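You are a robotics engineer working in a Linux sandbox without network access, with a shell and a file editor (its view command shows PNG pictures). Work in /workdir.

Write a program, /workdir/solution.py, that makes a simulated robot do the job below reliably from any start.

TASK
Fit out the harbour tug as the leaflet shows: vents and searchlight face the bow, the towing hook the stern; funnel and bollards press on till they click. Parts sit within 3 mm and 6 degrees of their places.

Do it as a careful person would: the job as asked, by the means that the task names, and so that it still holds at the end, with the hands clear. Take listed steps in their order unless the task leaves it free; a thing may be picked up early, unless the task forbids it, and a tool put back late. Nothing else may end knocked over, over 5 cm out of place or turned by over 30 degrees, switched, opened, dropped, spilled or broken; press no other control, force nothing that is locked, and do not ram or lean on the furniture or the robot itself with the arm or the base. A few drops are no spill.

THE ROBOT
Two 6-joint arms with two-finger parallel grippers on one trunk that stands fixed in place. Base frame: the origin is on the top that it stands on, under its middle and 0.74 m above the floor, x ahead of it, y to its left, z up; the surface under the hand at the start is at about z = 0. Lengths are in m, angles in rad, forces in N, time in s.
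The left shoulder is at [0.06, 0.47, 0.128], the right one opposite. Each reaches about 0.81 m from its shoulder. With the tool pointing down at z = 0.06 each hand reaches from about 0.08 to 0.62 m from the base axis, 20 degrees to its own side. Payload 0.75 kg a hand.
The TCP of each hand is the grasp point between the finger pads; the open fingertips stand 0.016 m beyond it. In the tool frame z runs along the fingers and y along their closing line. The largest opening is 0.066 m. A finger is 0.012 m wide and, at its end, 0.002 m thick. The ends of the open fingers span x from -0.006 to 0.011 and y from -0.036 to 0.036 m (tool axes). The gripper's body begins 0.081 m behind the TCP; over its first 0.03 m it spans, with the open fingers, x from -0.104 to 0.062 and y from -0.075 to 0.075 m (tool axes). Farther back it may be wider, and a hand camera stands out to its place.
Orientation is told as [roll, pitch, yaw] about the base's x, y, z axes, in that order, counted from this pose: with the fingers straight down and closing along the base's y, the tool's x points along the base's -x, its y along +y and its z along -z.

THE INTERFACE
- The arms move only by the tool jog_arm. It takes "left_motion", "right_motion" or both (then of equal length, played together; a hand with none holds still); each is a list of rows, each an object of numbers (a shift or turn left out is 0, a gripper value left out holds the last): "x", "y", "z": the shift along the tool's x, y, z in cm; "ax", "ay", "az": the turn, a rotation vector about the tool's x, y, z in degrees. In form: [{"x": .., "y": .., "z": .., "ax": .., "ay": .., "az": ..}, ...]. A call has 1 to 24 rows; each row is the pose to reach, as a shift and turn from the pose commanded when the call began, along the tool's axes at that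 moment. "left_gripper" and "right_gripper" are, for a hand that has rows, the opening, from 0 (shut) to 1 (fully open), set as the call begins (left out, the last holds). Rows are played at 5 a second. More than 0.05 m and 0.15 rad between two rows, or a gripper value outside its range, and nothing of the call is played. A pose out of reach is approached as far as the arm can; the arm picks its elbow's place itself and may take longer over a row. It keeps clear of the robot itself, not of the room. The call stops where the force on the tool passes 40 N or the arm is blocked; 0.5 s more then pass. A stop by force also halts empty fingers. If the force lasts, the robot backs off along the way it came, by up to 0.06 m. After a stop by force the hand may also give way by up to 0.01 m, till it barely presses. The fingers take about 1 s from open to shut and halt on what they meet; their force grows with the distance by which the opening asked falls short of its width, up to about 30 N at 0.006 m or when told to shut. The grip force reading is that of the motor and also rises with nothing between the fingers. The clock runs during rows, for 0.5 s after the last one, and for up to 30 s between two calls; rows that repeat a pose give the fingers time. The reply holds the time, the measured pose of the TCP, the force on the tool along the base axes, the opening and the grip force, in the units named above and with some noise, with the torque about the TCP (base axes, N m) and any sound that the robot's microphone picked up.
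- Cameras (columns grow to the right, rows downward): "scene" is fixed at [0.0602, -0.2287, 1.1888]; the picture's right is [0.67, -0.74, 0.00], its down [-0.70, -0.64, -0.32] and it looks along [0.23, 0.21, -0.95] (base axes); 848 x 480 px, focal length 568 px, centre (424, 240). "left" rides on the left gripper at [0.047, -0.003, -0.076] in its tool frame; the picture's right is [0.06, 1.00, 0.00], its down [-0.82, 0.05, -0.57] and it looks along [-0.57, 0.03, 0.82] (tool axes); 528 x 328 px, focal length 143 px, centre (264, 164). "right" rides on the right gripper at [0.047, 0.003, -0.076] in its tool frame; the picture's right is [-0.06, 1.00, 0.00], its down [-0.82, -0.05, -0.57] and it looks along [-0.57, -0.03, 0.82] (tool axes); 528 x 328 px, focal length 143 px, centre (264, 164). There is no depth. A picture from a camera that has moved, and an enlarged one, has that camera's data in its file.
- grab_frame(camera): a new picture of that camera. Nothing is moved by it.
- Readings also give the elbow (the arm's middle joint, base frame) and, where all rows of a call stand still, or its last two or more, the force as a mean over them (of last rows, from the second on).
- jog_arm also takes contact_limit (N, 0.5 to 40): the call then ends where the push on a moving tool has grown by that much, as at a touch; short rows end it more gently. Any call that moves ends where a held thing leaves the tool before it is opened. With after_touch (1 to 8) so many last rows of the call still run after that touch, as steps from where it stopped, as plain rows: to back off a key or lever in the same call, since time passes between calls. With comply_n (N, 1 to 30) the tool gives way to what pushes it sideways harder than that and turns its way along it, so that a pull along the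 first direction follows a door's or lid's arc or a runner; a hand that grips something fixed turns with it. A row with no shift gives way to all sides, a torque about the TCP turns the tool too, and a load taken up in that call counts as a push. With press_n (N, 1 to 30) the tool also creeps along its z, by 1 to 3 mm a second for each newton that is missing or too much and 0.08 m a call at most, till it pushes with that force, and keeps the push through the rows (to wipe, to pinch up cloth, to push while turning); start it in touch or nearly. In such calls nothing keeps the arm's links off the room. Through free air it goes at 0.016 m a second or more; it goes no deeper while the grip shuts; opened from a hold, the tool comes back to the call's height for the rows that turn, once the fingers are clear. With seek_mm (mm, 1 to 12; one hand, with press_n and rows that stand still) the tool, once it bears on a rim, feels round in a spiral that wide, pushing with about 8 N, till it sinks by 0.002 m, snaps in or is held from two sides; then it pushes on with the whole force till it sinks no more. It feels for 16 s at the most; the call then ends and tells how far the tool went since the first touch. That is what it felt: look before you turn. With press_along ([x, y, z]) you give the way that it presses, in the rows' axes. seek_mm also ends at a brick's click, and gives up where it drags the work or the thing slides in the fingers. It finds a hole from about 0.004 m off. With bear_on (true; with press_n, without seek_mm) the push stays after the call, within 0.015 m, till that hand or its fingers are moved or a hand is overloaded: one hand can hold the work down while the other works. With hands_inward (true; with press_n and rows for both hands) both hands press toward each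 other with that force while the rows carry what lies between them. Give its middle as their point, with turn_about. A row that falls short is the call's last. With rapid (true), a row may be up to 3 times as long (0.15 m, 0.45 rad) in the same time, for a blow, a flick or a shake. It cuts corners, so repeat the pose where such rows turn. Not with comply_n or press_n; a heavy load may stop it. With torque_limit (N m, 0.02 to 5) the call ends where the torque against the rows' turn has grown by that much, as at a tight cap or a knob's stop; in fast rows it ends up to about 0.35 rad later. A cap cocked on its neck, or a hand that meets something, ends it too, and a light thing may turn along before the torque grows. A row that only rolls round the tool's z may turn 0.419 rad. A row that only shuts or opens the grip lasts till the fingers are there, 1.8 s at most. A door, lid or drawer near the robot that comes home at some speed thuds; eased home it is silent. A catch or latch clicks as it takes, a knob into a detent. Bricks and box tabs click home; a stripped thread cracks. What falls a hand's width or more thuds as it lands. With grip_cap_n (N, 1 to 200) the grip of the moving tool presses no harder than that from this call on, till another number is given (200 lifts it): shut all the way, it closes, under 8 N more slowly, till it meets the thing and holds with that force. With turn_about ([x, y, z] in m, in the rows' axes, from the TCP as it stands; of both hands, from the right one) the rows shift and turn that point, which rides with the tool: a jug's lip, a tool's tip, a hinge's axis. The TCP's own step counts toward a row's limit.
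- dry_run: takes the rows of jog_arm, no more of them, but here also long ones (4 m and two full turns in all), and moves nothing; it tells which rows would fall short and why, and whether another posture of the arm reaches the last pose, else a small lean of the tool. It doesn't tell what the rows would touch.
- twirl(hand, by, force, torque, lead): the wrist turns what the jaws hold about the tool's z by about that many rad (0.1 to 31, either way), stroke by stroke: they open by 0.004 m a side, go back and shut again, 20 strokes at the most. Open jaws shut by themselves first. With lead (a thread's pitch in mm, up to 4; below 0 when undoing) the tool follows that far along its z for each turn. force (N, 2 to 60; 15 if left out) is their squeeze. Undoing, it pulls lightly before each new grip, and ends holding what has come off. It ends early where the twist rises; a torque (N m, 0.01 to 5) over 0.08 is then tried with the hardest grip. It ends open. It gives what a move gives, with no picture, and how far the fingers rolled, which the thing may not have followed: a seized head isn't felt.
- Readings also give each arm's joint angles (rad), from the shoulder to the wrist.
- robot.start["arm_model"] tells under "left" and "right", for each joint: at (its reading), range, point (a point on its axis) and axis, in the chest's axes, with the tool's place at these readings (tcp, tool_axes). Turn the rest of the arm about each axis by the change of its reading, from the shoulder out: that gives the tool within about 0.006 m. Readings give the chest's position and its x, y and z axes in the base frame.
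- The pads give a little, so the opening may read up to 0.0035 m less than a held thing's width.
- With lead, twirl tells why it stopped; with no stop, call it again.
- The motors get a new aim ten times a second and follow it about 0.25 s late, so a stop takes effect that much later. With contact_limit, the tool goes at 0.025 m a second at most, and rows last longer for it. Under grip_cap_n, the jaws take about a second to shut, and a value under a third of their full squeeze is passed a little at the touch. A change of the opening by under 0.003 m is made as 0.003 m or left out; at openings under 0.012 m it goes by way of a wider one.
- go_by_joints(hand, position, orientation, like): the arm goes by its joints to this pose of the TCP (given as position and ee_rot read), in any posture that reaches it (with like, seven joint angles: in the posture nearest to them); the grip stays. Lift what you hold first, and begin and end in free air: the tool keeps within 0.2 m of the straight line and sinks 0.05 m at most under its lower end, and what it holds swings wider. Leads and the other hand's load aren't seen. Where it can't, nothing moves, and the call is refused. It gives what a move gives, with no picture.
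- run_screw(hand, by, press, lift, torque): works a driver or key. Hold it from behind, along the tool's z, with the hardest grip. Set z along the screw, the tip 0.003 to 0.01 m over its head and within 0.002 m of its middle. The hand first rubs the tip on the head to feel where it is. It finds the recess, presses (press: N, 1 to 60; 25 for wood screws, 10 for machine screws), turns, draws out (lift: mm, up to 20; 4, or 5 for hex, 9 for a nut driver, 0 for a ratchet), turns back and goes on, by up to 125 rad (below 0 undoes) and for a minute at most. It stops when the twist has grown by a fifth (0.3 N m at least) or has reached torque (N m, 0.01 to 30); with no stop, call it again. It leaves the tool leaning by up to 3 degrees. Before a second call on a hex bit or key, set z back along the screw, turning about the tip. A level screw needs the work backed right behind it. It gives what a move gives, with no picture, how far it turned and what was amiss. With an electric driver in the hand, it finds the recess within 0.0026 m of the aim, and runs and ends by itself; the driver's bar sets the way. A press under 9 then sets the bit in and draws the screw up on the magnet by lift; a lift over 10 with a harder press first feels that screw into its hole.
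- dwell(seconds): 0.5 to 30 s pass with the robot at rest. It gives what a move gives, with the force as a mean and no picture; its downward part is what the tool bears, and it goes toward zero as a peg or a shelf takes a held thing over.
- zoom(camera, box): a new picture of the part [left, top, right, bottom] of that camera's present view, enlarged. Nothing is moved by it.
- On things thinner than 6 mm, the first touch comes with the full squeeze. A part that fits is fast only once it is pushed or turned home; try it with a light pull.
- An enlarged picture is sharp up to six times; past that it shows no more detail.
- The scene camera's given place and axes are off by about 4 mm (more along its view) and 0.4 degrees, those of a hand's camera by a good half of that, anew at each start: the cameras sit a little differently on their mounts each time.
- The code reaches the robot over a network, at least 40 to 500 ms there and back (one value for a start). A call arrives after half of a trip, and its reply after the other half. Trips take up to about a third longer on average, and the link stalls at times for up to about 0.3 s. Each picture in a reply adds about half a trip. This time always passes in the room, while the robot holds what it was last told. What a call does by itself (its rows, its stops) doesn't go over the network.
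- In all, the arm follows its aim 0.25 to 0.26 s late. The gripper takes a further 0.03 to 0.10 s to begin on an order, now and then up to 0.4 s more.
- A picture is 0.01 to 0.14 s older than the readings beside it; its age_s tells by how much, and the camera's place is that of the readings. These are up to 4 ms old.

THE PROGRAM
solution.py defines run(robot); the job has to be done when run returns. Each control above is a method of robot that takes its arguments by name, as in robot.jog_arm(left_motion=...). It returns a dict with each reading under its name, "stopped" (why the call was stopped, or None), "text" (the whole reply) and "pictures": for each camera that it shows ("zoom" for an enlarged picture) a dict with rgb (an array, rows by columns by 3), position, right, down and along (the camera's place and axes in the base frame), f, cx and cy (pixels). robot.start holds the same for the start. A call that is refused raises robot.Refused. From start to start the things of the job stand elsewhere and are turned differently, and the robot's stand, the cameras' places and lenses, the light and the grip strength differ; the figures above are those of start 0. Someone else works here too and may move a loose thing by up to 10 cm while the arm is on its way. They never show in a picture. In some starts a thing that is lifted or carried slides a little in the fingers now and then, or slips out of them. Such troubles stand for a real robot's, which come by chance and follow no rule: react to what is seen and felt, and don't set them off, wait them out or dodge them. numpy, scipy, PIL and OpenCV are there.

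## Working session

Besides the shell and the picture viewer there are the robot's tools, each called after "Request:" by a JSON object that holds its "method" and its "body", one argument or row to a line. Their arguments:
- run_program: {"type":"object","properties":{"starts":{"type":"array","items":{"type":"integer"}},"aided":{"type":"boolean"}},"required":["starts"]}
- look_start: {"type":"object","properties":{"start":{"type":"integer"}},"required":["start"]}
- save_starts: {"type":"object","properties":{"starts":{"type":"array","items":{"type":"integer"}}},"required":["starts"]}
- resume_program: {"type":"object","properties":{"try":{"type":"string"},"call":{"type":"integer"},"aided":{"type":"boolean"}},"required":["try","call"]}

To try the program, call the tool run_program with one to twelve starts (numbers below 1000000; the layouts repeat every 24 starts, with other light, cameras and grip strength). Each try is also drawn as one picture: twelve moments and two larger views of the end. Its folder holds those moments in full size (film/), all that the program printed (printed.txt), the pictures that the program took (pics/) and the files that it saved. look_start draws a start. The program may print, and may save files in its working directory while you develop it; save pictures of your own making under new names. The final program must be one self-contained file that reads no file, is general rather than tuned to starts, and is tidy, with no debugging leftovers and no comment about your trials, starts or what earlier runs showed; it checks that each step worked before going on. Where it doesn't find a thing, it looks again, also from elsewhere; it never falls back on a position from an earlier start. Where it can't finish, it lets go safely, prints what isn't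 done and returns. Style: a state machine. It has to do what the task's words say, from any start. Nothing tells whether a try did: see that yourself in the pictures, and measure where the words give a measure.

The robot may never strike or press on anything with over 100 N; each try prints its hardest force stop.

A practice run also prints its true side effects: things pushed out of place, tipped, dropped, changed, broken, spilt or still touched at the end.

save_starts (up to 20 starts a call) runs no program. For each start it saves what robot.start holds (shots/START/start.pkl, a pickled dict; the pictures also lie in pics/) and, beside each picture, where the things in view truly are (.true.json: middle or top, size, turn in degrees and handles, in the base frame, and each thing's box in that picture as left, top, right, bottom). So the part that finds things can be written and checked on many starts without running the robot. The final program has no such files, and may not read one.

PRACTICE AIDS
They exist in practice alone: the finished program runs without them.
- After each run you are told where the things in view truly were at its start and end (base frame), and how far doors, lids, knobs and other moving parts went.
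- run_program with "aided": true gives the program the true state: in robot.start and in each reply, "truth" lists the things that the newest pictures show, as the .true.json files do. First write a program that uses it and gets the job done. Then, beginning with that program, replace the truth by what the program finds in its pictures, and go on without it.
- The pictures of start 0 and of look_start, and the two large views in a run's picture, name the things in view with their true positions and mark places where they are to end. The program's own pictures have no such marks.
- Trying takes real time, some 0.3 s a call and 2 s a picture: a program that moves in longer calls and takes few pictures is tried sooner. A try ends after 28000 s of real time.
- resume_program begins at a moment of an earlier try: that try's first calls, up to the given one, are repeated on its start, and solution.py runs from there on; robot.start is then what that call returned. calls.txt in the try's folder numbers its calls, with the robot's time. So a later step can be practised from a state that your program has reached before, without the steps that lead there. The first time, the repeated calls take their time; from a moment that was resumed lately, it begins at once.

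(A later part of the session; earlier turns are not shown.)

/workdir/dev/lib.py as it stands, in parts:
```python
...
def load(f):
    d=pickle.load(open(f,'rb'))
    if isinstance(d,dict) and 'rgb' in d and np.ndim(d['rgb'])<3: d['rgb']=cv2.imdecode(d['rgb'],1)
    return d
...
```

Request:
{"method": "run_program", "body": {
  "starts": [24,25,26,27,28,29,30,31,32,33,34,35]
}}

```text
start 24: the program ran to its end; ended at 1194 s after 812 calls; force stops 0; side effects: none; picture: runs/025_start24/film.png
truly, at the start (base frame, m): ballast weight middle [0.018, 0.192, 0.011], turned -165.0 degrees; drive motor middle [0.306, 0.299, 0.014], turned -124.0 degrees; battery pack middle [0.329, -0.242, 0.013], turned 24.0 degrees; radio receiver middle [0.201, 0.097, 0.011], turned -62.0 degrees; engine casing middle [0.361, 0.419, 0.023], turned 109.0 degrees; cowl vent middle [0.075, 0.16, 0.021], turned -115.0 degrees; cowl vent middle [0.468, 0.276, 0.021], turned -164.0 degrees; deckhouse middle [0.553, -0.135, 0.025], turned -80.0 degrees; wheelhouse middle [0.54, -0.328, 0.02], turned -83.0 degrees; wheelhouse roof middle [0.331, -0.337, 0.01], turned 64.0 degrees; tug searchlight middle [0.018, -0.122, 0.013], turned -95.0 degrees; mast middle [0.463, 0.027, 0.065], turned 172.0 degrees; anchor winch middle [0.205, -0.11, 0.015], turned 132.0 degrees; towing post middle [0.526, 0.216, 0.014], turned -101.0 degrees; lifeboat middle [0.524, 0.418, 0.013], turned -30.0 degrees; funnel middle [0.169, 0.249, 0.016], turned 69.0 degrees
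truly, at the end (base frame, m): engine casing middle [0.369, 0.108, 0.087], turned -90.0 degrees; cowl vent middle [0.387, 0.132, 0.121], turned -89.0 degrees; cowl vent middle [0.351, 0.132, 0.121], turned -90.0 degrees; deckhouse middle [0.369, 0.007, 0.089], turned -90.0 degrees; wheelhouse middle [0.369, -0.01, 0.126], turned 90.0 degrees; wheelhouse roof middle [0.369, -0.01, 0.15], turned -90.0 degrees; tug searchlight middle [0.368, -0.01, 0.164], turned -90.0 degrees; mast middle [0.37, -0.06, 0.143], turned 91.0 degrees; anchor winch middle [0.37, -0.105, 0.093], turned -90.0 degrees; towing post middle [0.37, 0.174, 0.092], turned -90.0 degrees; lifeboat middle [0.37, 0.225, 0.091], turned -90.0 degrees; funnel middle [0.369, 0.088, 0.131], turned -164.0 degrees; deck bollard middle [0.41, -0.072, 0.089], turned -164.0 degrees; deck bollard middle [0.407, 0.215, 0.089], turned 175.0 degrees; deck bollard middle [0.33, -0.072, 0.089], turned -34.0 degrees; deck bollard middle [0.333, 0.215, 0.089], turned 72.0 degrees
The tug is fitted out.
fitted 20 time 1193.6 real 1253 cpu 83

start 25: the program ran to its end; ended at 1124 s after 879 calls; force stops 0; side effects: none; picture: runs/025_start25/film.png
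truly, at the start (base frame, m): ballast weight middle [0.21, 0.341, 0.011], turned 164.0 degrees; drive motor middle [0.057, 0.148, 0.014], turned 134.0 degrees; battery pack middle [0.483, 0.123, 0.013], turned 29.0 degrees; radio receiver middle [0.287, 0.1, 0.011], turned -126.0 degrees; engine casing middle [0.414, 0.354, 0.023], turned 121.0 degrees; cowl vent middle [0.264, 0.341, 0.021], turned -173.0 degrees; cowl vent middle [0.1, 0.348, 0.021], turned 92.0 degrees; deckhouse middle [0.345, -0.264, 0.025], turned -85.0 degrees; wheelhouse middle [0.208, -0.11, 0.02], turned -124.0 degrees; wheelhouse roof middle [0.179, -0.309, 0.01], turned 26.0 degrees; tug searchlight middle [0.22, -0.022, 0.013], turned 93.0 degrees; mast middle [0.552, -0.3, 0.065], turned 1.0 degrees; anchor winch middle [0.429, -0.186, 0.015], turned 47.0 degrees; towing post middle [0.496, -0.016, 0.014], turned -146.0 degrees; lifeboat middle [0.228, 0.248, 0.013], turned 137.0 degrees; funnel middle [0.489, 0.043, 0.016], turned 155.0 degrees
truly, at the end (base frame, m): drive motor middle [0.37, 0.129, 0.078], turned -90.0 degrees; battery pack middle [0.37, 0.029, 0.077], turned 90.0 degrees; engine casing middle [0.369, 0.108, 0.087], turned -90.0 degrees; cowl vent middle [0.387, 0.132, 0.121], turned -89.0 degrees; cowl vent middle [0.351, 0.132, 0.121], turned -90.0 degrees; deckhouse middle [0.369, 0.007, 0.089], turned -90.0 degrees; wheelhouse middle [0.369, -0.01, 0.126], turned 90.0 degrees; wheelhouse roof middle [0.369, -0.01, 0.15], turned -90.0 degrees; tug searchlight middle [0.368, -0.011, 0.164], turned -91.0 degrees; mast middle [0.37, -0.06, 0.143], turned 88.0 degrees; anchor winch middle [0.37, -0.105, 0.093], turned -90.0 degrees; towing post middle [0.37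, 0.174, 0.092], turned -90.0 degrees; lifeboat middle [0.37, 0.225, 0.091], turned -90.0 degrees; funnel middle [0.369, 0.088, 0.131], turned -144.0 degrees; deck bollard middle [0.333, 0.215, 0.089], turned 17.0 degrees; deck bollard middle [0.33, -0.072, 0.089], turned -27.0 degrees
The tug is fitted out.
fitted 20 time 1124.0 real 1239 cpu 98

start 26: the program ran to its end; ended at 993 s after 744 calls; force stops 0; side effects: none; picture: runs/025_start26/film.png
truly, at the start (base frame, m): ballast weight middle [0.125, -0.012, 0.011], turned 100.0 degrees; drive motor middle [0.274, 0.407, 0.014], turned 7.0 degrees; battery pack middle [0.496, -0.105, 0.013], turned 117.0 degrees; radio receiver middle [0.167, -0.349, 0.011], turned 153.0 degrees; engine casing middle [0.463, 0.346, 0.023], turned -39.0 degrees; cowl vent middle [0.491, 0.14, 0.021], turned -39.0 degrees; cowl vent middle [0.495, 0.21, 0.021], turned 157.0 degrees; deckhouse middle [0.493, 0.005, 0.025], turned -13.0 degrees; wheelhouse middle [0.259, -0.357, 0.02], turned -151.0 degrees; wheelhouse roof middle [0.211, -0.203, 0.01], turned 91.0 degrees; tug searchlight middle [0.203, -0.097, 0.013], turned 109.0 degrees; mast middle [0.448, -0.222, 0.065], turned -137.0 degrees; anchor winch middle [0.094, -0.159, 0.015], turned -4.0 degrees; towing post middle [0.154, 0.321, 0.014], turned 54.0 degrees; lifeboat middle [0.2, -0.045, 0.013], turned -150.0 degrees; funnel middle [0.252, 0.264, 0.016], turned 148.0 degrees
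truly, at the end (base frame, m): ballast weight middle [0.37, 0.087, 0.075], turned 90.0 degrees; engine casing middle [0.37, 0.108, 0.087], turned -90.0 degrees; cowl vent middle [0.351, 0.132, 0.121], turned -90.0 degrees; cowl vent middle [0.387, 0.132, 0.121], turned -90.0 degrees; deckhouse middle [0.37, 0.007, 0.089], turned -90.0 degrees; wheelhouse middle [0.37, -0.009, 0.126], turned 90.0 degrees; wheelhouse roof middle [0.369, -0.01, 0.15], turned -90.0 degrees; tug searchlight middle [0.369, -0.011, 0.164], turned -90.0 degrees; mast middle [0.37, -0.06, 0.143], turned -90.0 degrees; anchor winch middle [0.37, -0.105, 0.093], turned -90.0 degrees; towing post middle [0.37, 0.174, 0.092], turned -90.0 degrees; lifeboat middle [0.37, 0.225, 0.091], turned -90.0 degrees; funnel middle [0.37, 0.088, 0.131], turned -135.0 degrees; deck bollard middle [0.333, 0.215, 0.089], turned 152.0 degrees; deck bollard middle [0.33, -0.072, 0.089], turned -39.0 degrees; deck bollard middle [0.407, 0.215, 0.089], turned -179.0 degrees
The tug is fitted out.
fitted 20 time 992.6 real 1097 cpu 85

start 27: the program ran to its end; ended at 1102 s after 843 calls; force stops 0; side effects: none; picture: runs/025_start27/film.png
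truly, at the start (base frame, m): ballast weight middle [0.126, -0.041, 0.011], turned 2.0 degrees; drive motor middle [0.334, 0.391, 0.014], turned -112.0 degrees; battery pack middle [0.254, -0.283, 0.013], turned -47.0 degrees; radio receiver middle [0.207, 0.166, 0.011], turned -1.0 degrees; engine casing middle [0.133, 0.069, 0.023], turned 71.0 degrees; cowl vent middle [0.271, 0.173, 0.021], turned 54.0 degrees; cowl vent middle [0.39, 0.397, 0.021], turned -38.0 degrees; deckhouse middle [0.567, -0.317, 0.025], turned 107.0 degrees; wheelhouse middle [0.124, -0.124, 0.02], turned 12.0 degrees; wheelhouse roof middle [0.254, -0.036, 0.01], turned 88.0 degrees; tug searchlight middle [0.491, -0.192, 0.013], turned -92.0 degrees; mast middle [0.365, -0.206, 0.065], turned -151.0 degrees; anchor winch middle [0.504, -0.14, 0.015], turned 140.0 degrees; towing post middle [0.27, 0.126, 0.014], turned -21.0 degrees; lifeboat middle [0.09, 0.341, 0.013], turned 33.0 degrees; funnel middle [0.477, 0.124, 0.016], turned 153.0 degrees
truly, at the end (base frame, m): engine casing middle [0.369, 0.109, 0.087], turned -90.0 degrees; cowl vent middle [0.351, 0.133, 0.121], turned -90.0 degrees; cowl vent middle [0.387, 0.133, 0.121], turned -90.0 degrees; deckhouse middle [0.369, 0.007, 0.089], turned -90.0 degrees; wheelhouse middle [0.369, -0.009, 0.126], turned 90.0 degrees; wheelhouse roof middle [0.369, -0.009, 0.15], turned 90.0 degrees; tug searchlight middle [0.369, -0.009, 0.164], turned -90.0 degrees; mast middle [0.37, -0.06, 0.143], turned -92.0 degrees; anchor winch middle [0.37, -0.105, 0.093], turned -91.0 degrees; towing post middle [0.37, 0.174, 0.092], turned -90.0 degrees; lifeboat middle [0.37, 0.225, 0.091], turned -90.0 degrees; funnel middle [0.369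, 0.089, 0.131], turned 142.0 degrees; deck bollard middle [0.407, 0.215, 0.089], turned 171.0 degrees; deck bollard middle [0.333, 0.215, 0.089], turned 34.0 degrees; deck bollard middle [0.41, -0.072, 0.089], turned 177.0 degrees; deck bollard middle [0.33, -0.072, 0.089], turned -21.0 degrees
The tug is fitted out.
fitted 20 time 1101.7 real 1204 cpu 107

start 28: the program ran to its end; ended at 1275 s after 782 calls; force stops 0; side effects: none; picture: runs/025_start28/film.png
truly, at the start (base frame, m): ballast weight middle [0.394, 0.202, 0.011], turned 71.0 degrees; drive motor middle [0.277, 0.122, 0.014], turned -36.0 degrees; battery pack middle [0.467, -0.208, 0.013], turned 88.0 degrees; radio receiver middle [0.094, -0.175, 0.011], turned -145.0 degrees; engine casing middle [0.073, 0.104, 0.023], turned 171.0 degrees; cowl vent middle [0.469, 0.05, 0.021], turned 103.0 degrees; cowl vent middle [0.445, 0.191, 0.021], turned 67.0 degrees; deckhouse middle [0.121, -0.029, 0.025], turned -27.0 degrees; wheelhouse middle [0.435, -0.307, 0.02], turned -98.0 degrees; wheelhouse roof middle [0.582, -0.312, 0.01], turned 170.0 degrees; tug searchlight middle [0.421, -0.412, 0.013], turned -96.0 degrees; mast middle [0.336, -0.325, 0.065], turned 173.0 degrees; anchor winch middle [0.235, -0.12, 0.015], turned -180.0 degrees; towing post middle [0.193, 0.183, 0.014], turned 68.0 degrees; lifeboat middle [0.272, 0.333, 0.013], turned 82.0 degrees; funnel middle [0.467, 0.263, 0.016], turned 43.0 degrees
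truly, at the end (base frame, m): engine casing middle [0.37, 0.009, 0.087], turned -90.0 degrees; cowl vent middle [0.388, 0.032, 0.121], turned -90.0 degrees; cowl vent middle [0.352, 0.032, 0.121], turned -90.0 degrees; deckhouse middle [0.369, -0.093, 0.089], turned -90.0 degrees; wheelhouse middle [0.369, -0.109, 0.126], turned 90.0 degrees; wheelhouse roof middle [0.369, -0.11, 0.15], turned -90.0 degrees; tug searchlight middle [0.368, -0.111, 0.164], turned -91.0 degrees; mast middle [0.37, -0.16, 0.143], turned -89.0 degrees; anchor winch middle [0.37, -0.205, 0.093], turned -90.0 degrees; towing post middle [0.37, 0.074, 0.092], turned -89.0 degrees; lifeboat middle [0.37, 0.125, 0.091], turned 90.0 degrees; funnel middle [0.37, -0.011, 0.131], turned 94.0 degrees; deck bollard middle [0.407, 0.115, 0.089], turned 173.0 degrees; deck bollard middle [0.333, 0.115, 0.089], turned -49.0 degrees; deck bollard middle [0.33, -0.172, 0.089], turned -3.0 degrees; deck bollard middle [0.41, -0.172, 0.089], turned -145.0 degrees
The tug is fitted out.
fitted 20 time 1274.7 real 1288 cpu 100

start 29: the program ran to its end; ended at 1250 s after 1009 calls; force stops 0; side effects: none; picture: runs/025_start29/film.png
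truly, at the start (base frame, m): ballast weight middle [0.157, -0.073, 0.011], turned -103.0 degrees; drive motor middle [0.35, 0.221, 0.014], turned 114.0 degrees; battery pack middle [0.208, 0.014, 0.013], turned -19.0 degrees; radio receiver middle [0.223, -0.073, 0.011], turned 62.0 degrees; engine casing middle [0.445, 0.07, 0.023], turned -19.0 degrees; cowl vent middle [0.293, 0.262, 0.021], turned -63.0 degrees; cowl vent middle [0.046, 0.12, 0.021], turned -10.0 degrees; deckhouse middle [0.078, -0.279, 0.025], turned 69.0 degrees; wheelhouse middle [0.303, -0.481, 0.02], turned 23.0 degrees; wheelhouse roof middle [0.434, -0.249, 0.01], turned 34.0 degrees; tug searchlight middle [0.091, -0.047, 0.013], turned 166.0 degrees; mast middle [0.268, -0.317, 0.065], turned -152.0 degrees; anchor winch middle [0.241, -0.254, 0.015], turned -22.0 degrees; towing post middle [0.221, -0.125, 0.014], turned -34.0 degrees; lifeboat middle [0.088, 0.187, 0.013], turned -151.0 degrees; funnel middle [0.193, 0.171, 0.016], turned 10.0 degrees
truly, at the end (base frame, m): engine casing middle [0.32, 0.009, 0.087], turned -90.0 degrees; cowl vent middle [0.338, 0.032, 0.121], turned -90.0 degrees; cowl vent middle [0.302, 0.032, 0.121], turned -91.0 degrees; deckhouse middle [0.319, -0.093, 0.089], turned -90.0 degrees; wheelhouse middle [0.319, -0.109, 0.126], turned -90.0 degrees; wheelhouse roof middle [0.319, -0.109, 0.15], turned -90.0 degrees; tug searchlight middle [0.318, -0.109, 0.164], turned -90.0 degrees; mast middle [0.32, -0.16, 0.143], turned -90.0 degrees; anchor winch middle [0.32, -0.205, 0.093], turned -90.0 degrees; towing post middle [0.32, 0.074, 0.092], turned -90.0 degrees; lifeboat middle [0.32, 0.125, 0.091], turned 90.0 degrees; funnel middle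 [0.32, -0.011, 0.131], turned -155.0 degrees; deck bollard middle [0.36, -0.172, 0.089], turned -152.0 degrees; deck bollard middle [0.28, -0.172, 0.089], turned -26.0 degrees; deck bollard middle [0.357, 0.115, 0.089], turned -180.0 degrees; deck bollard middle [0.283, 0.115, 0.089], turned 153.0 degrees
The tug is fitted out.
fitted 20 time 1250.3 real 1341 cpu 93

start 30: the program ran to its end; ended at 1308 s after 1089 calls; force stops 0; side effects: none; picture: runs/025_start30/film.png
truly, at the start (base frame, m): ballast weight middle [0.128, 0.272, 0.011], turned 76.0 degrees; drive motor middle [0.168, -0.005, 0.014], turned 3.0 degrees; battery pack middle [0.443, -0.191, 0.013], turned 131.0 degrees; radio receiver middle [0.249, 0.21, 0.011], turned -141.0 degrees; engine casing middle [0.259, 0.353, 0.023], turned -167.0 degrees; cowl vent middle [0.429, 0.235, 0.021], turned -15.0 degrees; cowl vent middle [0.082, -0.01, 0.021], turned -39.0 degrees; deckhouse middle [0.47, -0.329, 0.025], turned -35.0 degrees; wheelhouse middle [0.436, -0.081, 0.02], turned -172.0 degrees; wheelhouse roof middle [-0.022, -0.203, 0.01], turned -76.0 degrees; tug searchlight middle [0.19, 0.045, 0.013], turned 6.0 degrees; mast middle [0.249, -0.269, 0.065], turned 14.0 degrees; anchor winch middle [0.13, -0.242, 0.015], turned -169.0 degrees; towing post middle [0.238, -0.124, 0.014], turned 102.0 degrees; lifeboat middle [0.179, 0.16, 0.013], turned 139.0 degrees; funnel middle [0.431, 0.125, 0.016], turned 2.0 degrees
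truly, at the end (base frame, m): ballast weight middle [0.32, 0.038, 0.075], turned -90.0 degrees; engine casing middle [0.32, 0.058, 0.087], turned -90.0 degrees; cowl vent middle [0.337, 0.082, 0.121], turned -90.0 degrees; cowl vent middle [0.301, 0.082, 0.121], turned -90.0 degrees; deckhouse middle [0.319, -0.043, 0.089], turned -90.0 degrees; wheelhouse middle [0.319, -0.06, 0.126], turned -90.0 degrees; wheelhouse roof middle [0.319, -0.06, 0.15], turned -90.0 degrees; tug searchlight middle [0.318, -0.06, 0.164], turned -90.0 degrees; mast middle [0.32, -0.11, 0.143], turned 89.0 degrees; anchor winch middle [0.32, -0.155, 0.093], turned -90.0 degrees; towing post middle [0.32, 0.124, 0.092], turned -90.0 degrees; lifeboat middle [0.32, 0.175, 0.091], turned 90.0 degrees; funnel middle [0.32, 0.038, 0.131], turned -150.0 degrees; deck bollard middle [0.357, 0.165, 0.089], turned 179.0 degrees; deck bollard middle [0.28, -0.122, 0.089], turned -27.0 degrees; deck bollard middle [0.36, -0.122, 0.089], turned -129.0 degrees
The tug is fitted out.
fitted 20 time 1308.4 real 1395 cpu 92

start 31: the program ran to its end; ended at 1164 s after 949 calls; force stops 0; side effects: none; picture: runs/025_start31/film.png
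truly, at the start (base frame, m): ballast weight middle [0.14, 0.234, 0.011], turned -35.0 degrees; drive motor middle [0.337, 0.423, 0.014], turned 7.0 degrees; battery pack middle [0.12, -0.15, 0.013], turned -154.0 degrees; radio receiver middle [0.088, -0.243, 0.011], turned 82.0 degrees; engine casing middle [0.286, 0.304, 0.023], turned 73.0 degrees; cowl vent middle [0.026, 0.187, 0.021], turned -28.0 degrees; cowl vent middle [0.155, 0.334, 0.021], turned -108.0 degrees; deckhouse middle [0.3, -0.248, 0.025], turned 72.0 degrees; wheelhouse middle [0.164, 0.004, 0.02], turned -56.0 degrees; wheelhouse roof middle [0.412, -0.036, 0.01], turned 115.0 degrees; tug searchlight middle [0.399, -0.243, 0.013], turned 29.0 degrees; mast middle [0.358, 0.039, 0.065], turned 44.0 degrees; anchor winch middle [0.169, -0.225, 0.015], turned 126.0 degrees; towing post middle [0.166, 0.069, 0.014], turned -125.0 degrees; lifeboat middle [0.401, 0.187, 0.013], turned 93.0 degrees; funnel middle [0.214, 0.445, 0.016], turned 0.0 degrees
truly, at the end (base frame, m): engine casing middle [0.269, 0.109, 0.087], turned -90.0 degrees; cowl vent middle [0.287, 0.132, 0.121], turned -90.0 degrees; cowl vent middle [0.252, 0.132, 0.121], turned -90.0 degrees; deckhouse middle [0.269, 0.007, 0.089], turned -90.0 degrees; wheelhouse middle [0.269, -0.009, 0.126], turned -90.0 degrees; wheelhouse roof middle [0.269, -0.01, 0.15], turned 90.0 degrees; tug searchlight middle [0.269, -0.01, 0.164], turned -90.0 degrees; mast middle [0.27, -0.06, 0.143], turned -90.0 degrees; anchor winch middle [0.27, -0.105, 0.093], turned -90.0 degrees; towing post middle [0.27, 0.174, 0.092], turned -90.0 degrees; lifeboat middle [0.27, 0.225, 0.091], turned -90.0 degrees; funnel middle [0.269, 0.089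, 0.131], turned -158.0 degrees; deck bollard middle [0.31, -0.072, 0.089], turned -149.0 degrees; deck bollard middle [0.23, -0.072, 0.089], turned -47.0 degrees; deck bollard middle [0.233, 0.215, 0.089], turned -48.0 degrees; deck bollard middle [0.307, 0.215, 0.089], turned -179.0 degrees
The tug is fitted out.
fitted 20 time 1164.2 real 1274 cpu 90

start 32: the program ran to its end; ended at 1365 s after 1085 calls; force stops 4, the hardest at 49 N; side effects: none; picture: runs/025_start32/film.png
truly, at the start (base frame, m): ballast weight middle [0.078, -0.078, 0.011], turned -67.0 degrees; drive motor middle [0.517, 0.038, 0.014], turned 159.0 degrees; battery pack middle [0.26, -0.082, 0.013], turned -123.0 degrees; radio receiver middle [0.239, -0.001, 0.011], turned -52.0 degrees; engine casing middle [0.395, 0.362, 0.023], turned -102.0 degrees; cowl vent middle [0.224, 0.292, 0.021], turned -137.0 degrees; cowl vent middle [0.477, 0.158, 0.021], turned 157.0 degrees; deckhouse middle [0.49, -0.063, 0.025], turned 17.0 degrees; wheelhouse middle [0.414, -0.364, 0.02], turned 37.0 degrees; wheelhouse roof middle [0.32, -0.336, 0.01], turned 136.0 degrees; tug searchlight middle [0.21, -0.194, 0.013], turned -75.0 degrees; mast middle [0.454, -0.223, 0.065], turned 89.0 degrees; anchor winch middle [0.145, -0.266, 0.015], turned -90.0 degrees; towing post middle [0.145, 0.146, 0.014], turned 61.0 degrees; lifeboat middle [0.481, 0.299, 0.013], turned -106.0 degrees; funnel middle [0.254, 0.166, 0.016], turned 2.0 degrees
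truly, at the end (base frame, m): engine casing middle [0.37, 0.059, 0.087], turned -90.0 degrees; cowl vent middle [0.388, 0.082, 0.121], turned -90.0 degrees; cowl vent middle [0.352, 0.082, 0.121], turned -90.0 degrees; deckhouse middle [0.369, -0.043, 0.089], turned -90.0 degrees; wheelhouse middle [0.369, -0.059, 0.126], turned 90.0 degrees; wheelhouse roof middle [0.369, -0.06, 0.15], turned -90.0 degrees; tug searchlight middle [0.369, -0.06, 0.164], turned -90.0 degrees; mast middle [0.37, -0.11, 0.143], turned -90.0 degrees; anchor winch middle [0.37, -0.155, 0.093], turned -90.0 degrees; towing post middle [0.37, 0.124, 0.092], turned -90.0 degrees; lifeboat middle [0.37, 0.175, 0.091], turned 90.0 degrees; funnel middle [0.37, 0.039, 0.131], turned -159.0 degrees; deck bollard middle [0.407, 0.165, 0.089], turned 69.0 degrees; deck bollard middle [0.41, -0.122, 0.089], turned -162.0 degrees; deck bollard middle [0.33, -0.122, 0.089], turned 158.0 degrees; deck bollard middle [0.333, 0.165, 0.089], turned -139.0 degrees
Not fitted: bollard (no click was heard)
fitted 20 time 1364.9 real 1430 cpu 103

start 33: the program ran to its end; ended at 1462 s after 996 calls; force stops 0; side effects: none; picture: runs/025_start33/film.png
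truly, at the start (base frame, m): ballast weight middle [0.233, -0.092, 0.011], turned -155.0 degrees; drive motor middle [0.397, 0.235, 0.014], turned -105.0 degrees; battery pack middle [0.189, 0.028, 0.013], turned 9.0 degrees; radio receiver middle [0.122, -0.064, 0.011], turned -125.0 degrees; engine casing middle [0.369, 0.398, 0.023], turned -41.0 degrees; cowl vent middle [0.498, 0.075, 0.021], turned 110.0 degrees; cowl vent middle [0.185, 0.128, 0.021], turned 65.0 degrees; deckhouse middle [0.425, -0.357, 0.025], turned -4.0 degrees; wheelhouse middle [0.265, 0.132, 0.02], turned -19.0 degrees; wheelhouse roof middle [0.069, -0.236, 0.01], turned 145.0 degrees; tug searchlight middle [0.324, -0.34, 0.013], turned -78.0 degrees; mast middle [0.439, -0.288, 0.065], turned -69.0 degrees; anchor winch middle [0.236, -0.252, 0.015], turned 91.0 degrees; towing post middle [0.485, -0.103, 0.014], turned 162.0 degrees; lifeboat middle [0.269, 0.322, 0.013], turned 7.0 degrees; funnel middle [0.223, 0.395, 0.016], turned 127.0 degrees
truly, at the end (base frame, m): ballast weight middle [0.37, 0.038, 0.075], turned -90.0 degrees; drive motor middle [0.37, 0.079, 0.078], turned 90.0 degrees; engine casing middle [0.37, 0.059, 0.087], turned -90.0 degrees; cowl vent middle [0.387, 0.082, 0.121], turned -90.0 degrees; cowl vent middle [0.351, 0.082, 0.121], turned -90.0 degrees; deckhouse middle [0.369, -0.043, 0.089], turned -90.0 degrees; wheelhouse middle [0.369, -0.06, 0.126], turned -90.0 degrees; wheelhouse roof middle [0.369, -0.06, 0.15], turned -90.0 degrees; tug searchlight middle [0.368, -0.061, 0.164], turned -90.0 degrees; mast middle [0.37, -0.11, 0.143], turned -90.0 degrees; anchor winch middle [0.37, -0.155, 0.093], turned -90.0 degrees; towing post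 middle [0.37, 0.124, 0.092], turned -90.0 degrees; lifeboat middle [0.37, 0.175, 0.091], turned -90.0 degrees; funnel middle [0.369, 0.039, 0.131], turned 12.0 degrees; deck bollard middle [0.41, -0.122, 0.089], turned 164.0 degrees; deck bollard middle [0.33, -0.122, 0.089], turned 19.0 degrees
The tug is fitted out.
fitted 20 time 1462.3 real 1505 cpu 152

start 34: the program ran to its end; ended at 1522 s after 970 calls; force stops 0; side effects: none; picture: runs/025_start34/film.png
truly, at the start (base frame, m): ballast weight middle [0.122, 0.011, 0.011], turned 130.0 degrees; drive motor middle [0.206, 0.201, 0.014], turned -110.0 degrees; battery pack middle [0.093, -0.172, 0.013], turned 50.0 degrees; radio receiver middle [0.16, -0.061, 0.011], turned -42.0 degrees; engine casing middle [0.313, 0.321, 0.023], turned -89.0 degrees; cowl vent middle [0.105, 0.18, 0.021], turned -71.0 degrees; cowl vent middle [0.213, 0.265, 0.021], turned 139.0 degrees; deckhouse middle [0.214, -0.239, 0.025], turned -124.0 degrees; wheelhouse middle [0.421, -0.064, 0.02], turned 150.0 degrees; wheelhouse roof middle [0.536, -0.248, 0.01], turned 172.0 degrees; tug searchlight middle [0.168, -0.118, 0.013], turned 102.0 degrees; mast middle [0.42, 0.024, 0.065], turned -14.0 degrees; towing post middle [0.377, 0.132, 0.014], turned -53.0 degrees; lifeboat middle [-0.007, 0.177, 0.013], turned -156.0 degrees; funnel middle [0.367, 0.056, 0.016], turned -90.0 degrees; deck bollard middle [0.101, -0.048, 0.008], turned 25.0 degrees
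truly, at the end (base frame, m): engine casing middle [0.27, 0.058, 0.087], turned -90.0 degrees; cowl vent middle [0.252, 0.082, 0.121], turned -90.0 degrees; cowl vent middle [0.288, 0.081, 0.121], turned -90.0 degrees; deckhouse middle [0.269, -0.043, 0.089], turned -90.0 degrees; wheelhouse middle [0.27, -0.059, 0.126], turned -90.0 degrees; wheelhouse roof middle [0.27, -0.06, 0.15], turned 90.0 degrees; tug searchlight middle [0.269, -0.061, 0.164], turned -90.0 degrees; mast middle [0.27, -0.11, 0.143], turned -90.0 degrees; anchor winch middle [0.27, -0.155, 0.093], turned -89.0 degrees; towing post middle [0.27, 0.124, 0.092], turned -90.0 degrees; lifeboat middle [0.27, 0.175, 0.091], turned -90.0 degrees; funnel middle [0.27, 0.038, 0.131], turned -114.0 degrees; deck bollard middle [0.233, 0.165, 0.089], turned 175.0 degrees; deck bollard middle [0.307, 0.165, 0.089], turned 178.0 degrees; deck bollard middle [0.31, -0.122, 0.089], turned -159.0 degrees; deck bollard middle [0.23, -0.122, 0.089], turned -40.0 degrees
The tug is fitted out.
fitted 20 time 1521.7 real 1535 cpu 133

start 35: the program ran to its end; ended at 1230 s after 838 calls; force stops 0; side effects: none; picture: runs/025_start35/film.png
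truly, at the start (base frame, m): ballast weight middle [0.226, 0.144, 0.011], turned -83.0 degrees; drive motor middle [0.439, 0.121, 0.014], turned -177.0 degrees; battery pack middle [0.053, -0.095, 0.013], turned -173.0 degrees; radio receiver middle [0.252, -0.448, 0.011], turned -39.0 degrees; engine casing middle [0.204, 0.275, 0.023], turned 63.0 degrees; cowl vent middle [0.207, -0.143, 0.021], turned -63.0 degrees; cowl vent middle [0.201, 0.03, 0.021], turned -102.0 degrees; deckhouse middle [0.369, -0.358, 0.025], turned 168.0 degrees; wheelhouse middle [0.142, -0.302, 0.02], turned -101.0 degrees; wheelhouse roof middle [-0.051, -0.285, 0.01], turned -112.0 degrees; tug searchlight middle [0.232, -0.015, 0.013], turned -134.0 degrees; mast middle [0.44, -0.249, 0.065], turned -149.0 degrees; anchor winch middle [0.195, -0.201, 0.015], turned 111.0 degrees; towing post middle [0.153, -0.03, 0.014], turned -40.0 degrees; lifeboat middle [0.426, -0.001, 0.013], turned 0.0 degrees; funnel middle [0.331, 0.233, 0.016], turned 8.0 degrees
truly, at the end (base frame, m): ballast weight middle [0.32, -0.062, 0.075], turned -90.0 degrees; drive motor middle [0.32, -0.02, 0.078], turned 90.0 degrees; battery pack middle [0.32, -0.121, 0.077], turned 90.0 degrees; radio receiver middle [0.32, -0.164, 0.075], turned -90.0 degrees; engine casing middle [0.32, -0.041, 0.087], turned -90.0 degrees; cowl vent middle [0.302, -0.018, 0.121], turned -90.0 degrees; cowl vent middle [0.337, -0.018, 0.121], turned -89.0 degrees; deckhouse middle [0.319, -0.143, 0.089], turned -90.0 degrees; wheelhouse middle [0.319, -0.16, 0.126], turned 90.0 degrees; wheelhouse roof middle [0.32, -0.16, 0.15], turned 90.0 degrees; tug searchlight middle [0.32, -0.161, 0.164], turned -90.0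 degrees; mast middle [0.32, -0.21, 0.143], turned 88.0 degrees; anchor winch middle [0.32, -0.255, 0.093], turned -90.0 degrees; towing post middle [0.32, 0.024, 0.092], turned -90.0 degrees; lifeboat middle [0.32, 0.075, 0.091], turned -90.0 degrees; funnel middle [0.32, -0.061, 0.131], turned 97.0 degrees
The tug is fitted out.
fitted 20 time 1229.7 real 1277 cpu 88
```

```bash
cd /workdir && cp -r src /tmp/src_025; for d in runs/025_*; do echo "== $d $(grep -c TRY $d/log.txt) tries"; cat $d/events.txt | cut -c1-170; done
```

```text
== runs/025_start24 34 tries
269s look_about radio receiver
404s    #127 seated False deckhouse sup0.88 n414 tint0.72 sh0.90 s503 [-1.9  0.5  1.4  0.5  0.1  0.2]
1183s    #297 seated False mast sup0.69 n213 tint0.66 sh1.00 s210 [ 0.  -0.5  0.4  2.   0.2  1. ]
1186s    #299 seated False mast sup0.57 n308 tint0.91 sh1.00 s218 [-0.9 -1.3  3.4  1.7 -2.2 -0.2]
== runs/025_start25 31 tries

== runs/025_start26 27 tries

== runs/025_start27 27 tries
245s shove lifeboat
270s look_about lifeboat
1066s    #275 seated False mast sup0.70 n219 tint0.69 sh1.00 s221 [-0.6 -1.3  0.4  1.9  0.2 -0.7]
1068s    #277 seated False mast sup0.54 n291 tint0.90 sh1.00 s195 [-0.7 -0.9  0.1  0.3 -0.1 -5.5]
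1070s    #279 seated False mast sup0.63 n223 tint0.62 sh0.99 s153 [-0.8 -1.3 -0.2 -0.5 -1.1  0.8]
1070s mend mast
== runs/025_start28 25 tries
699s shove bollard
715s look_about bollard
== runs/025_start29 47 tries
0s TROUBLE wake  go_by_joints was refused: it found no way there; nothing moved
311s    #104 seated False drive motor sup0.82 n398 tint0.35 sh1.00 s138 [-2.3 -0.2  0.4  0.2 10.6 -0.3]
320s    #106 seated False drive motor sup0.73 n420 tint0.43 sh1.00 s120 [-1.9  1.2  1.3  0.3  8.5  0.1]
323s    #108 seated False drive motor sup0.72 n400 tint0.55 sh1.00 s128 [  1.7   0.5   1.3  -0.6 -10.2  -0.2]
323s mend drive motor
336s    click False drive motor F 21
509s look_about bollard
679s shove bollard
700s look_about bollard
1227s    #319 seated False towing post sup0.66 n197 tint0.41 sh1.00 s44 [-2.5  0.2  0.5  0.3 -0.7 -2.2]
== runs/025_start30 60 tries
1s TROUBLE wake  go_by_joints was refused: it found no way there; nothing moved
540s    click False bollard F 30
== runs/025_start31 40 tries
543s TROUBLE pick bollard stopped in row 2 (right hand): the held thing left the tool; the commanded pose is now the measured one
544s find_dropped bollard
551s look_about bollard
697s    grasp False lifeboat w 20.8 of 25.3
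700s look_about lifeboat
1014s    #258 seated False wheelhouse roof sup0.82 n276 tint0.90 sh1.00 s137 [-1.3 -1.4  0.   0.2 -0.1 -0.1]
== runs/025_start32 39 tries
0s TROUBLE wake  go_by_joints was refused: it found no way there; nothing moved
395s TROUBLE carry engine casing stopped in row 5 (left hand): the held thing left the tool; the commanded pose is now the measured one
396s find_dropped engine casing
402s look_about engine casing
619s shove bollard
634s look_about bollard
743s    grasp False bollard w 0.0 of 12.0
746s look_about bollard
821s    click False bollard F 32
842s    click False bollard F 34
868s TROUBLE press bollard stopped in row 9 (left hand): the force on the tool passed its limit at 40 N (the readings are from after the stop); the commanded pose is now 
885s TROUBLE press bollard stopped in row 9 (left hand): the force on the tool passed its limit at 40 N (the readings are from after the stop); the commanded pose is now 
902s TROUBLE press bollard stopped in row 10 (left hand): the force on the tool passed its limit at 40 N (the readings are from after the stop); the commanded pose is now
905s TROUBLE recover bollard go_by_joints was refused: it found no way there; nothing moved
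936s TROUBLE insert anchor winch stopped in row 2 (right hand): the force on the tool passed its limit at 49 N (the readings are from after the stop); the commanded pose 
1140s TROUBLE carry funnel stopped in row 7 (left hand): the held thing left the tool; the commanded pose is now the measured one
1142s find_dropped funnel
1148s look_about funnel
== runs/025_start33 25 tries
142s TROUBLE carry drive motor stopped in row 5 (left hand): the held thing left the tool; the commanded pose is now the measured one
144s find_dropped drive motor
150s look_about drive motor
506s shove bollard
524s look_about bollard
1452s    #380 seated False mast sup0.62 n217 tint0.64 sh1.00 s182 [-1.2 -0.7  0.3  1.8  0.1  0.2]
== runs/025_start34 41 tries
681s shove bollard
704s look_about bollard
940s    #208 seated False towing post sup0.40 n184 tint0.18 sh1.00 s-2 [-0.5 -2.  11.8  0.5 -7.7 -1.6]
940s feel towing post
948s    #210 seated False towing post sup0.29 n199 tint0.19 sh1.00 s-17 [-1.1 -0.5  0.5  2.6  7.4  3.7]
952s    #212 seated False towing post sup0.19 n201 tint0.21 sh1.00 s-27 [ 0.7 -0.  -0.1  0.1 -0.2  0.1]
952s mend towing post
952s look_about towing post
== runs/025_start35 31 tries
283s    #97 seated False drive motor sup0.75 n421 tint0.45 sh1.00 s135 [-2.3  0.3  1.4  0.8 10.2 -0.3]
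294s    #99 seated False drive motor sup0.75 n413 tint0.42 sh1.00 s125 [-1.8  0.2  0.8 -0.2  6.9  0.1]
```

```bash
cd /workdir && cat dev/lg.sh; W=170 dev/lg.sh 025_start32 775 945 'hull surprise|ground|confirm'
```

```text
#!/bin/bash
# lg.sh RUN_startK from to : compact log between two times
awk -v a=$2 -v b=$3 '$1+0>=a && $1+0<=b' runs/$1/log.txt | grep -v -E "${4:-      move| found |hull surprise| inspect @|(carry|align|insert|verify|choose|pick) @}" | cut -c1-${W:-150}
 775.3       move [-0.1  0.2  0.9 -0.2 -0.1  0. ]  
 775.3 choose @618
 775.3 plan_move @618
 775.3 approach @618 bollard left w12 [52d o15 c3.4 sk0|38d o10 c2.7] seat [190.  40.   7.]
 778.9 pick @620
 780.1       move [ 2.6  0.8  1.  -0.3  0.   0.3]  
 781.1       move [ 0.3 -0.1  0.1  0.1  0.   0.2]  
 782.1       move [ 0.4 -1.1  1.8 -0.1 -0.2 -0. ]  
 782.9       move [ 0.4 -0.5  1.4 -0.  -0.1 -0. ]  
 783.8       move [ 0.3 -0.6  0.5 -0.4 -0.1  0.2]  
 787.8    grasp True bollard w 13.4 of 12.0
 789.0       move [ 1.5 -0.9  0.6  0.2 -0.3  0. ]  
 789.0 carry @628
 795.7 align @630
 795.7    #196 grip sup0.82 n125 tint0.77 sh0.97 s50 [-2.5  0.1  1.3 -0.1  0.4 -0.1] w 13.3
 795.7 insert @632
 797.1       move [ 1.8  1.9  1.5 -0.2  0.1  0.1]  
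 798.0       move [-0.   1.1 -0.7  0.1  0.1  0.4]  
 798.8       move [-0.4 -0.2 -0.2  0.1 -0.  -0.3]  
 800.0       move [-0.8  0.4 -1.5 -0.2  0.  -0.1] push 2 [0.9, -3.8, 6.7]
 800.0    bear 2.5 left -1.5 at [-0.9  0.3  0.9 -0.2  0.  -0.1]
 801.0       move [ 0.1 -0.1  0.3  0.2 -0.2 -0.2] push 5 [-1.3, 3.2, 11.8]
 801.0    bear 5.0 left 0.3 at [-0.7  0.3  0.3 -0.  -0.2 -0.4]
 801.0    #198 grip sup0.86 n99 tint0.68 sh0.97 s38 [-0.1 -0.1  0.4  0.3  0.8  0.1] w 13.3
 801.0    TRY bollard True 1 [-0.3  0.4 -0.   0.1 -1.  -0.3] rise 0.1 lean 37
 802.0       move [ 0.3 -0.5 -0.4  0.2 -0.  -0.1] push 2 [2.6, -2.4, -1.5]
 804.9       move [-0.6  0.5  0.3 -0.2 -0.1  0.4]  
 804.9 verify @641
 804.9    #200 seated True bollard sup0.92 n118 tint0.66 sh0.93 s50 [ 0.   0.1 -1.4  0.7  0.9  0.6]
 804.9 press @643
 811.8       move [ 1.1  1.2  0.1  0.2 -0.2  0. ]  
 813.6       move [ 1.5 -0.1  0.1  0.1 -0.2  0.1]  
 814.4       move [ 0.1  0.1 -0.  -0.   0.   0.1]  
 815.6       move [-0.4  1.1  0.3 -0.  -0.1  0.1] push 4 [1.5, -1.6, 16.9]
 815.6    bear 4.0 left 0.3
 817.2       move [-0.   0.1  0.4 -0.1 -0.2 -0. ] push 9 [2.5, -2.7, 20.2]
 817.2    bear 9 left 0.4
 819.1       move [-0.   0.1  0.3  0.   0.  -0.1] push 13 [-7.9, 9.4, 22.0]
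 819.1    bear 13 left 0.3
 821.1       move [ 0.  -0.   0.4  0.1 -0.1 -0. ] push 17 [-1.6, 2.5, 31.9]
 821.1    bear 17 left 0.4
 821.1 EVENT    click False bollard F 32
 822.3       move [ 1.3  1.6 -0.2 -0.   0.   0.2]  
 823.3       move [-0.6 -0.6 -0.5 -0.1 -0.4  0. ]  
 825.3 verify @655
 825.3    #203 seated True bollard sup0.77 n160 tint0.54 sh1.00 s46 [-0.  -0.1 -0.2 -0.  -0.1 -0.4]
 825.3 press @657
 831.6       move [-0.1 -0.   2.3 -0.3 -0.1  0.1]  
 833.2       move [-0.3 -0.   0.9 -0.  -0.  -0.3]  
 834.2       move [-0.   0.9  0.1  0.3 -0.   0.2] push 4 [-0.2, -0.9, 14.5]
 834.2    bear 4.0 left 0.1
 835.9       move [-0.  -0.   0.4 -0.   0.  -0. ] push 9 [2.4, -2.4, 19.8]
 835.9    bear 9 left 0.4
 837.7       move [-0.1 -0.1  0.3  0.1 -0.2 -0. ] push 13 [3.7, -4.6, 29.5]
 837.7    bear 13 left 0.3
 839.7       move [ 0.1 -0.   0.4 -0.1  0.  -0.1] push 17 [-3.5, 0.4, 30.0]
 839.7    bear 17 left 0.4
 841.9       move [-0.3 -0.   0.2  0.3 -0.3 -0.2] push 21 [-8.5, 8.7, 33.7]
 841.9    bear 21 left 0.2
 841.9 EVENT    click False bollard F 34
 843.1       move [ 0.6 -0.1  1.1  0.3 -0.2  0. ]  
 844.1       move [ 0.9  1.9  0.3  0.  -0.2  0.3]  
 846.1 verify @669
 846.1    #206 seated True bollard sup0.79 n160 tint0.45 sh1.00 s41 [-0.   0.1  0.  -0.  -0.2 -0.1]
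 846.1 press @671
 854.5       move [ 1.4 -0.5 -1.  -0.2 -0.2  0.2]  
 856.2       move [ 0.8 -0.1  0.7 -0.1 -0.1 -0.1]  
 857.0       move [ 0.3 -0.2  0.  -0.1 -0.1 -0.1]  
 858.1       move [-0.7  0.6  0.3  0.4  0.3  0.2] push 4 [0.2, -0.4, 12.3]
 858.1    bear 4.0 left 0.3
 859.7       move [ 0.  -0.   0.4 -0.  -0.1 -0. ] push 9 [-1.5, 2.2, 14.8]
 859.7    bear 9 left 0.4
 861.5       move [-0.1 -0.   0.3  0.1 -0.1  0. ] push 13 [-3.0, 3.7, 23.4]
 861.5    bear 13 left 0.3
 863.5       move [ 0.1 -0.1  0.3 -0.1  0.  -0.1] push 17 [4.4, -6.0, 34.5]
 863.5    bear 17 left 0.3
 865.7       move [-0.2 -0.1  0.3  0.2 -0.2 -0.1] push 21 [-5.3, 6.0, 35.9]
 865.7    bear 21 left 0.3
 868.1    STOP jog_arm stopped in row 9 (left hand): the force on the tool passed its limit at 40 N (the readings are from after the stop); the commanded pose is now the 
 868.1       move [-0.5 -0.1  1.3  0.2 -0.2 -0.1] push 25 [-1.9, 2.2, 0.1]
 868.1 EVENT TROUBLE press bollard stopped in row 9 (left hand): the force on the tool passed its limit at 40 N (the readings are from after the stop); the commanded pose
 868.1 recover @682
 871.4 verify @685
 871.4    #209 seated True bollard sup0.82 n128 tint0.53 sh1.00 s44 [-0.1  0.1 -0.3 -0.2 -0.   0.1]
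 871.4 press @687
 872.6       move [ 0.9 -0.9 -0.5 -0.1 -0.1 -0.1]  
 874.0       move [ 0.2 -0.3 -0.2 -0.1 -0.1 -0.1]  
 875.0       move [-0.6  0.7 -0.2  0.2  0.2  0.1] push 4 [-3.5, 4.0, 13.7]
 875.0    bear 4.0 left -0.2
 876.9       move [ 0.1 -0.1  0.4 -0.1 -0.1 -0. ] push 9 [-1.4, 0.8, 17.4]
 876.9    bear 9 left 0.4
 878.7       move [-0.  -0.1  0.4 -0.1  0.  -0. ] push 13 [-4.7, 3.8, 22.7]
 878.7    bear 13 left 0.4
 880.7       move [-0.1 -0.2  0.4  0.1 -0.1  0. ] push 17 [-1.8, 0.9, 30.4]
 880.7    bear 17 left 0.4
 882.9       move [ 0.1 -0.1  0.4 -0.1  0.  -0.2] push 21 [-2.5, 1.1, 36.7]
 882.9    bear 21 left 0.4
 885.2    STOP jog_arm stopped in row 9 (left hand): the force on the tool passed its limit at 40 N (the readings are from after the stop); the commanded pose is now the 
 885.2       move [-0.  -0.1  1.2  0.2 -0.4 -0. ] push 25 [-2.2, 3.5, 1.8]
 885.2 EVENT TROUBLE press bollard stopped in row 9 (left hand): the force on the tool passed its limit at 40 N (the readings are from after the stop); the commanded pose
 885.2 recover @696
 888.4 verify @699
 888.4    #212 seated True bollard sup0.82 n132 tint0.54 sh1.00 s46 [-0.1  0.1 -0.3 -0.2  0.   0.1]
 888.4 press @701
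 889.7       move [ 1.2  0.2  1.1  0.1 -0.  -0.1]  
 891.0       move [ 0.3 -0.4  0.2 -0.2 -0.1  0.3]  
 892.1       move [ 0.  -0.   0.2  0.1  0.2 -0.1] push 4 [0.1, 0.0, 15.0]
 892.1    bear 4.0 left 0.2
 893.7       move [-0.  -0.   0.4 -0.1 -0.1 -0.1] push 9 [-0.9, 1.2, 17.1]
 893.7    bear 9 left 0.4
 895.5       move [ 0.1 -0.1  0.3  0.1  0.1 -0.1] push 13 [-4.8, 5.4, 23.7]
 895.5    bear 13 left 0.3
 897.5       move [-0.1  0.1  0.5 -0.4 -0.3 -0.1] push 17 [7.8, -9.8, 28.0]
 897.5    bear 17 left 0.5
 899.8       move [ 0.3 -0.2  0.1  0.2  0.1 -0.2] push 21 [-4.4, 4.4, 38.1]
 899.8    bear 21 left 0.1
 902.4    STOP jog_arm stopped in row 10 (left hand): the force on the tool passed its limit at 40 N (the readings are from after the stop); the commanded pose is now the
 902.4       move [ 0.2  0.2  1.3 -0.2 -0.4  0.1] push 25 [-1.2, 1.7, 1.2]
 902.4 EVENT TROUBLE press bollard stopped in row 10 (left hand): the force on the tool passed its limit at 40 N (the readings are from after the stop); the commanded pos
 902.4 recover @710
 904.7 EVENT TROUBLE recover bollard go_by_joints was refused: it found no way there; nothing moved
 904.7 recover @712
 904.7 verify @712
 904.7    #215 seated True bollard sup0.82 n133 tint0.52 sh1.00 s45 [-0.1  0.1 -0.3 -0.2 -0.1  0. ]
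 904.7 choose @714
 904.7 review @714
 907.7 verify @715
 907.7    #217 seated True bollard sup0.78 n165 tint0.22 sh0.95 s36 [ 0.1 -0.  -0.1  0.   0.1 -0.1]
 907.7 choose @717
 907.7 plan_move @717
 907.7 approach @717 anchor winch right w28 [0d o14 c0.0 sk0|0d o14 c0.0] seat [ 142. -264.   14.]
 914.2 pick @720
 915.5       move [  2.5  -0.2 -16.5  -0.1  -0.5  -0.3]  
 916.7       move [  3.   -0.3 -18.   -0.   -0.7  -0.1]  
 917.5       move [  4.5   2.9 -12.2   0.6  -0.8   0.1]  
 918.5       move [  4.8   3.2 -15.    0.7  -0.9  -0. ]  
 919.6       move [  4.8   3.4 -15.1   0.8  -1.    0.2]  
 923.6    grasp True anchor winch w 31.3 of 28.0
 924.6       move [  2.1  -1.7 -18.5   0.3  -0.7  -0.2]  
 924.6 carry @728
 931.1 align @730
 931.1    #219 grip sup0.66 n453 tint0.19 sh1.00 s68 [-0.7  0.1  0.3 -0.6  1.1  0.3] w 31.3
 931.1 insert @732
 932.5       move [ 2.5 -1.  -4.4  0.7 -1.1 -0.3]  
 933.4       move [ 2.6 -0.9 -4.4  0.7 -1.1 -0.3]  
 934.2       move [ 3.   0.1 -4.5  0.8 -1.2 -0. ]  
 935.2       move [ 4.5  2.   2.9  1.1 -1.9 -0.1] push 2 [-2.5, -3.2, 31.3]
 935.2    bear 2.5 left 2.9 at [ 5.1  2.3  5.4  1.1 -1.9 -0.1]
 936.4    STOP jog_arm stopped in row 2 (right hand): the force on the tool passed its limit at 49 N (the readings are from after the stop); the commanded pose is now the
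 936.4       move [ 0.3  1.7 -0.9  0.8 -0.8  0.4] push 7 [-4.9, -4.3, -1.8]
 936.4 EVENT TROUBLE insert anchor winch stopped in row 2 (right hand): the force on the tool passed its limit at 49 N (the readings are from after the stop); the command
 936.4 recover @737
 941.2 carry @741
```

```bash
cd /workdir && ls runs/025_start32; head -8 runs/025_start32/calls.txt | cut -c1-250; for s in 29 30 32; do head -6 runs/025_start$s/log.txt; done; python3 - <<'EOF'
import pickle,numpy as np
for s in range(24,36):
    d=pickle.load(open(f'/workdir/runs/025_start{s}/ck/start.pkl','rb'))
    print(s,d['left_position'],d['right_position'],d['left_joint angles'][2],d['right_joint angles'][2],np.round(np.linalg.norm(np.subtract(d['left_position'],d['right_position'])),3))
EOF
sed -n '705,716p' runs/025_start32/calls.txt | cut -c1-200
```

```text
calls.txt
ck
d
events.txt
film
film.png
log.txt
moves.pkl
pics
printed.txt
solution.py
1 1.4 s jog_arm
2 2.4 s go_by_joints
3 2.5 s grab_frame
4 6.5 s jog_arm
5 8.9 s jog_arm
6 9.0 s grab_frame
7 9.4 s zoom
8 9.6 s zoom
   0.0 wake @0
   0.0 EVENT TROUBLE wake  go_by_joints was refused: it found no way there; nothing moved
   0.0 recover @0
   2.3 find_hull @2
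   2.3 measure @3
  12.4    #5 hull surprise [ 8.3  1.3 -1.3  1.2 -2.2 -1.6] rest [-0.2  0.2 -0.3  0.   0.  -0. ]
   0.0 wake @0
   1.0 EVENT TROUBLE wake  go_by_joints was refused: it found no way there; nothing moved
   1.0 recover @1
   1.0 find_hull @1
   1.0 measure @2
  11.3    #5 hull surprise [-0.8  4.3 -1.7  2.  -1.2 -0.3] rest [-0.1 -0.2 -0.1  0.  -0.   0. ]
   0.0 wake @0
   0.0 EVENT TROUBLE wake  go_by_joints was refused: it found no way there; nothing moved
   0.0 recover @0
   2.4 find_hull @2
   2.4 measure @3
  12.7    #5 hull surprise [-2.2 -3.4  0.2 -3.5  1.2 -1. ] rest [ 0.1 -0.4 -0.3 -0.  -0.1  0. ]
24 [0.3491, 0.2283, 0.2535] [0.338, -0.0997, 0.2533] 0.0 0.0 0.328
25 [0.346, 0.2799, 0.2545] [0.3472, -0.066, 0.2526] 0.0 0.0 0.346
26 [0.3252, 0.136, 0.2536] [0.3147, -0.1595, 0.288] 0.0 0.0 0.298
27 [0.3042, 0.1802, 0.3009] [0.3339, -0.1112, 0.2536] 0.0 0.0 0.297
28 [0.3032, 0.1807, 0.2538] [0.3239, -0.1388, 0.2531] 0.0 0.0 0.32
29 [0.2884, 0.0157, 0.2529] [0.3333, -0.294, 0.2551] 0.0 0.0 0.313
30 [0.2983, 0.1898, 0.2536] [0.3493, -0.0554, 0.2533] 0.0 0.0 0.25
31 [0.3408, 0.2417, 0.2543] [0.3363, -0.1063, 0.2527] 0.0 0.0 0.348
32 [0.3477, 0.0578, 0.2525] [0.2946, -0.1959, 0.3129] 0.0 0.0 0.266
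33 [0.3227, 0.143, 0.2536] [0.3117, -0.1645, 0.2543] 0.0 0.0 0.308
34 [0.2628, 0.1191, 0.2893] [0.3358, -0.1078, 0.2528] 0.0 0.0 0.241
35 [0.3459, 0.0677, 0.2527] [0.2807, -0.2147, 0.2895] 0.0 0.0 0.292
705 892.1 s jog_arm
706 893.7 s jog_arm
707 895.5 s jog_arm
708 897.5 s jog_arm
709 899.8 s jog_arm
710 902.4 s jog_arm
711 903.8 s jog_arm
712 904.7 s go_by_joints
713 904.9 s zoom
714 905.1 s zoom
715 907.7 s jog_arm
716 907.8 s zoom
```

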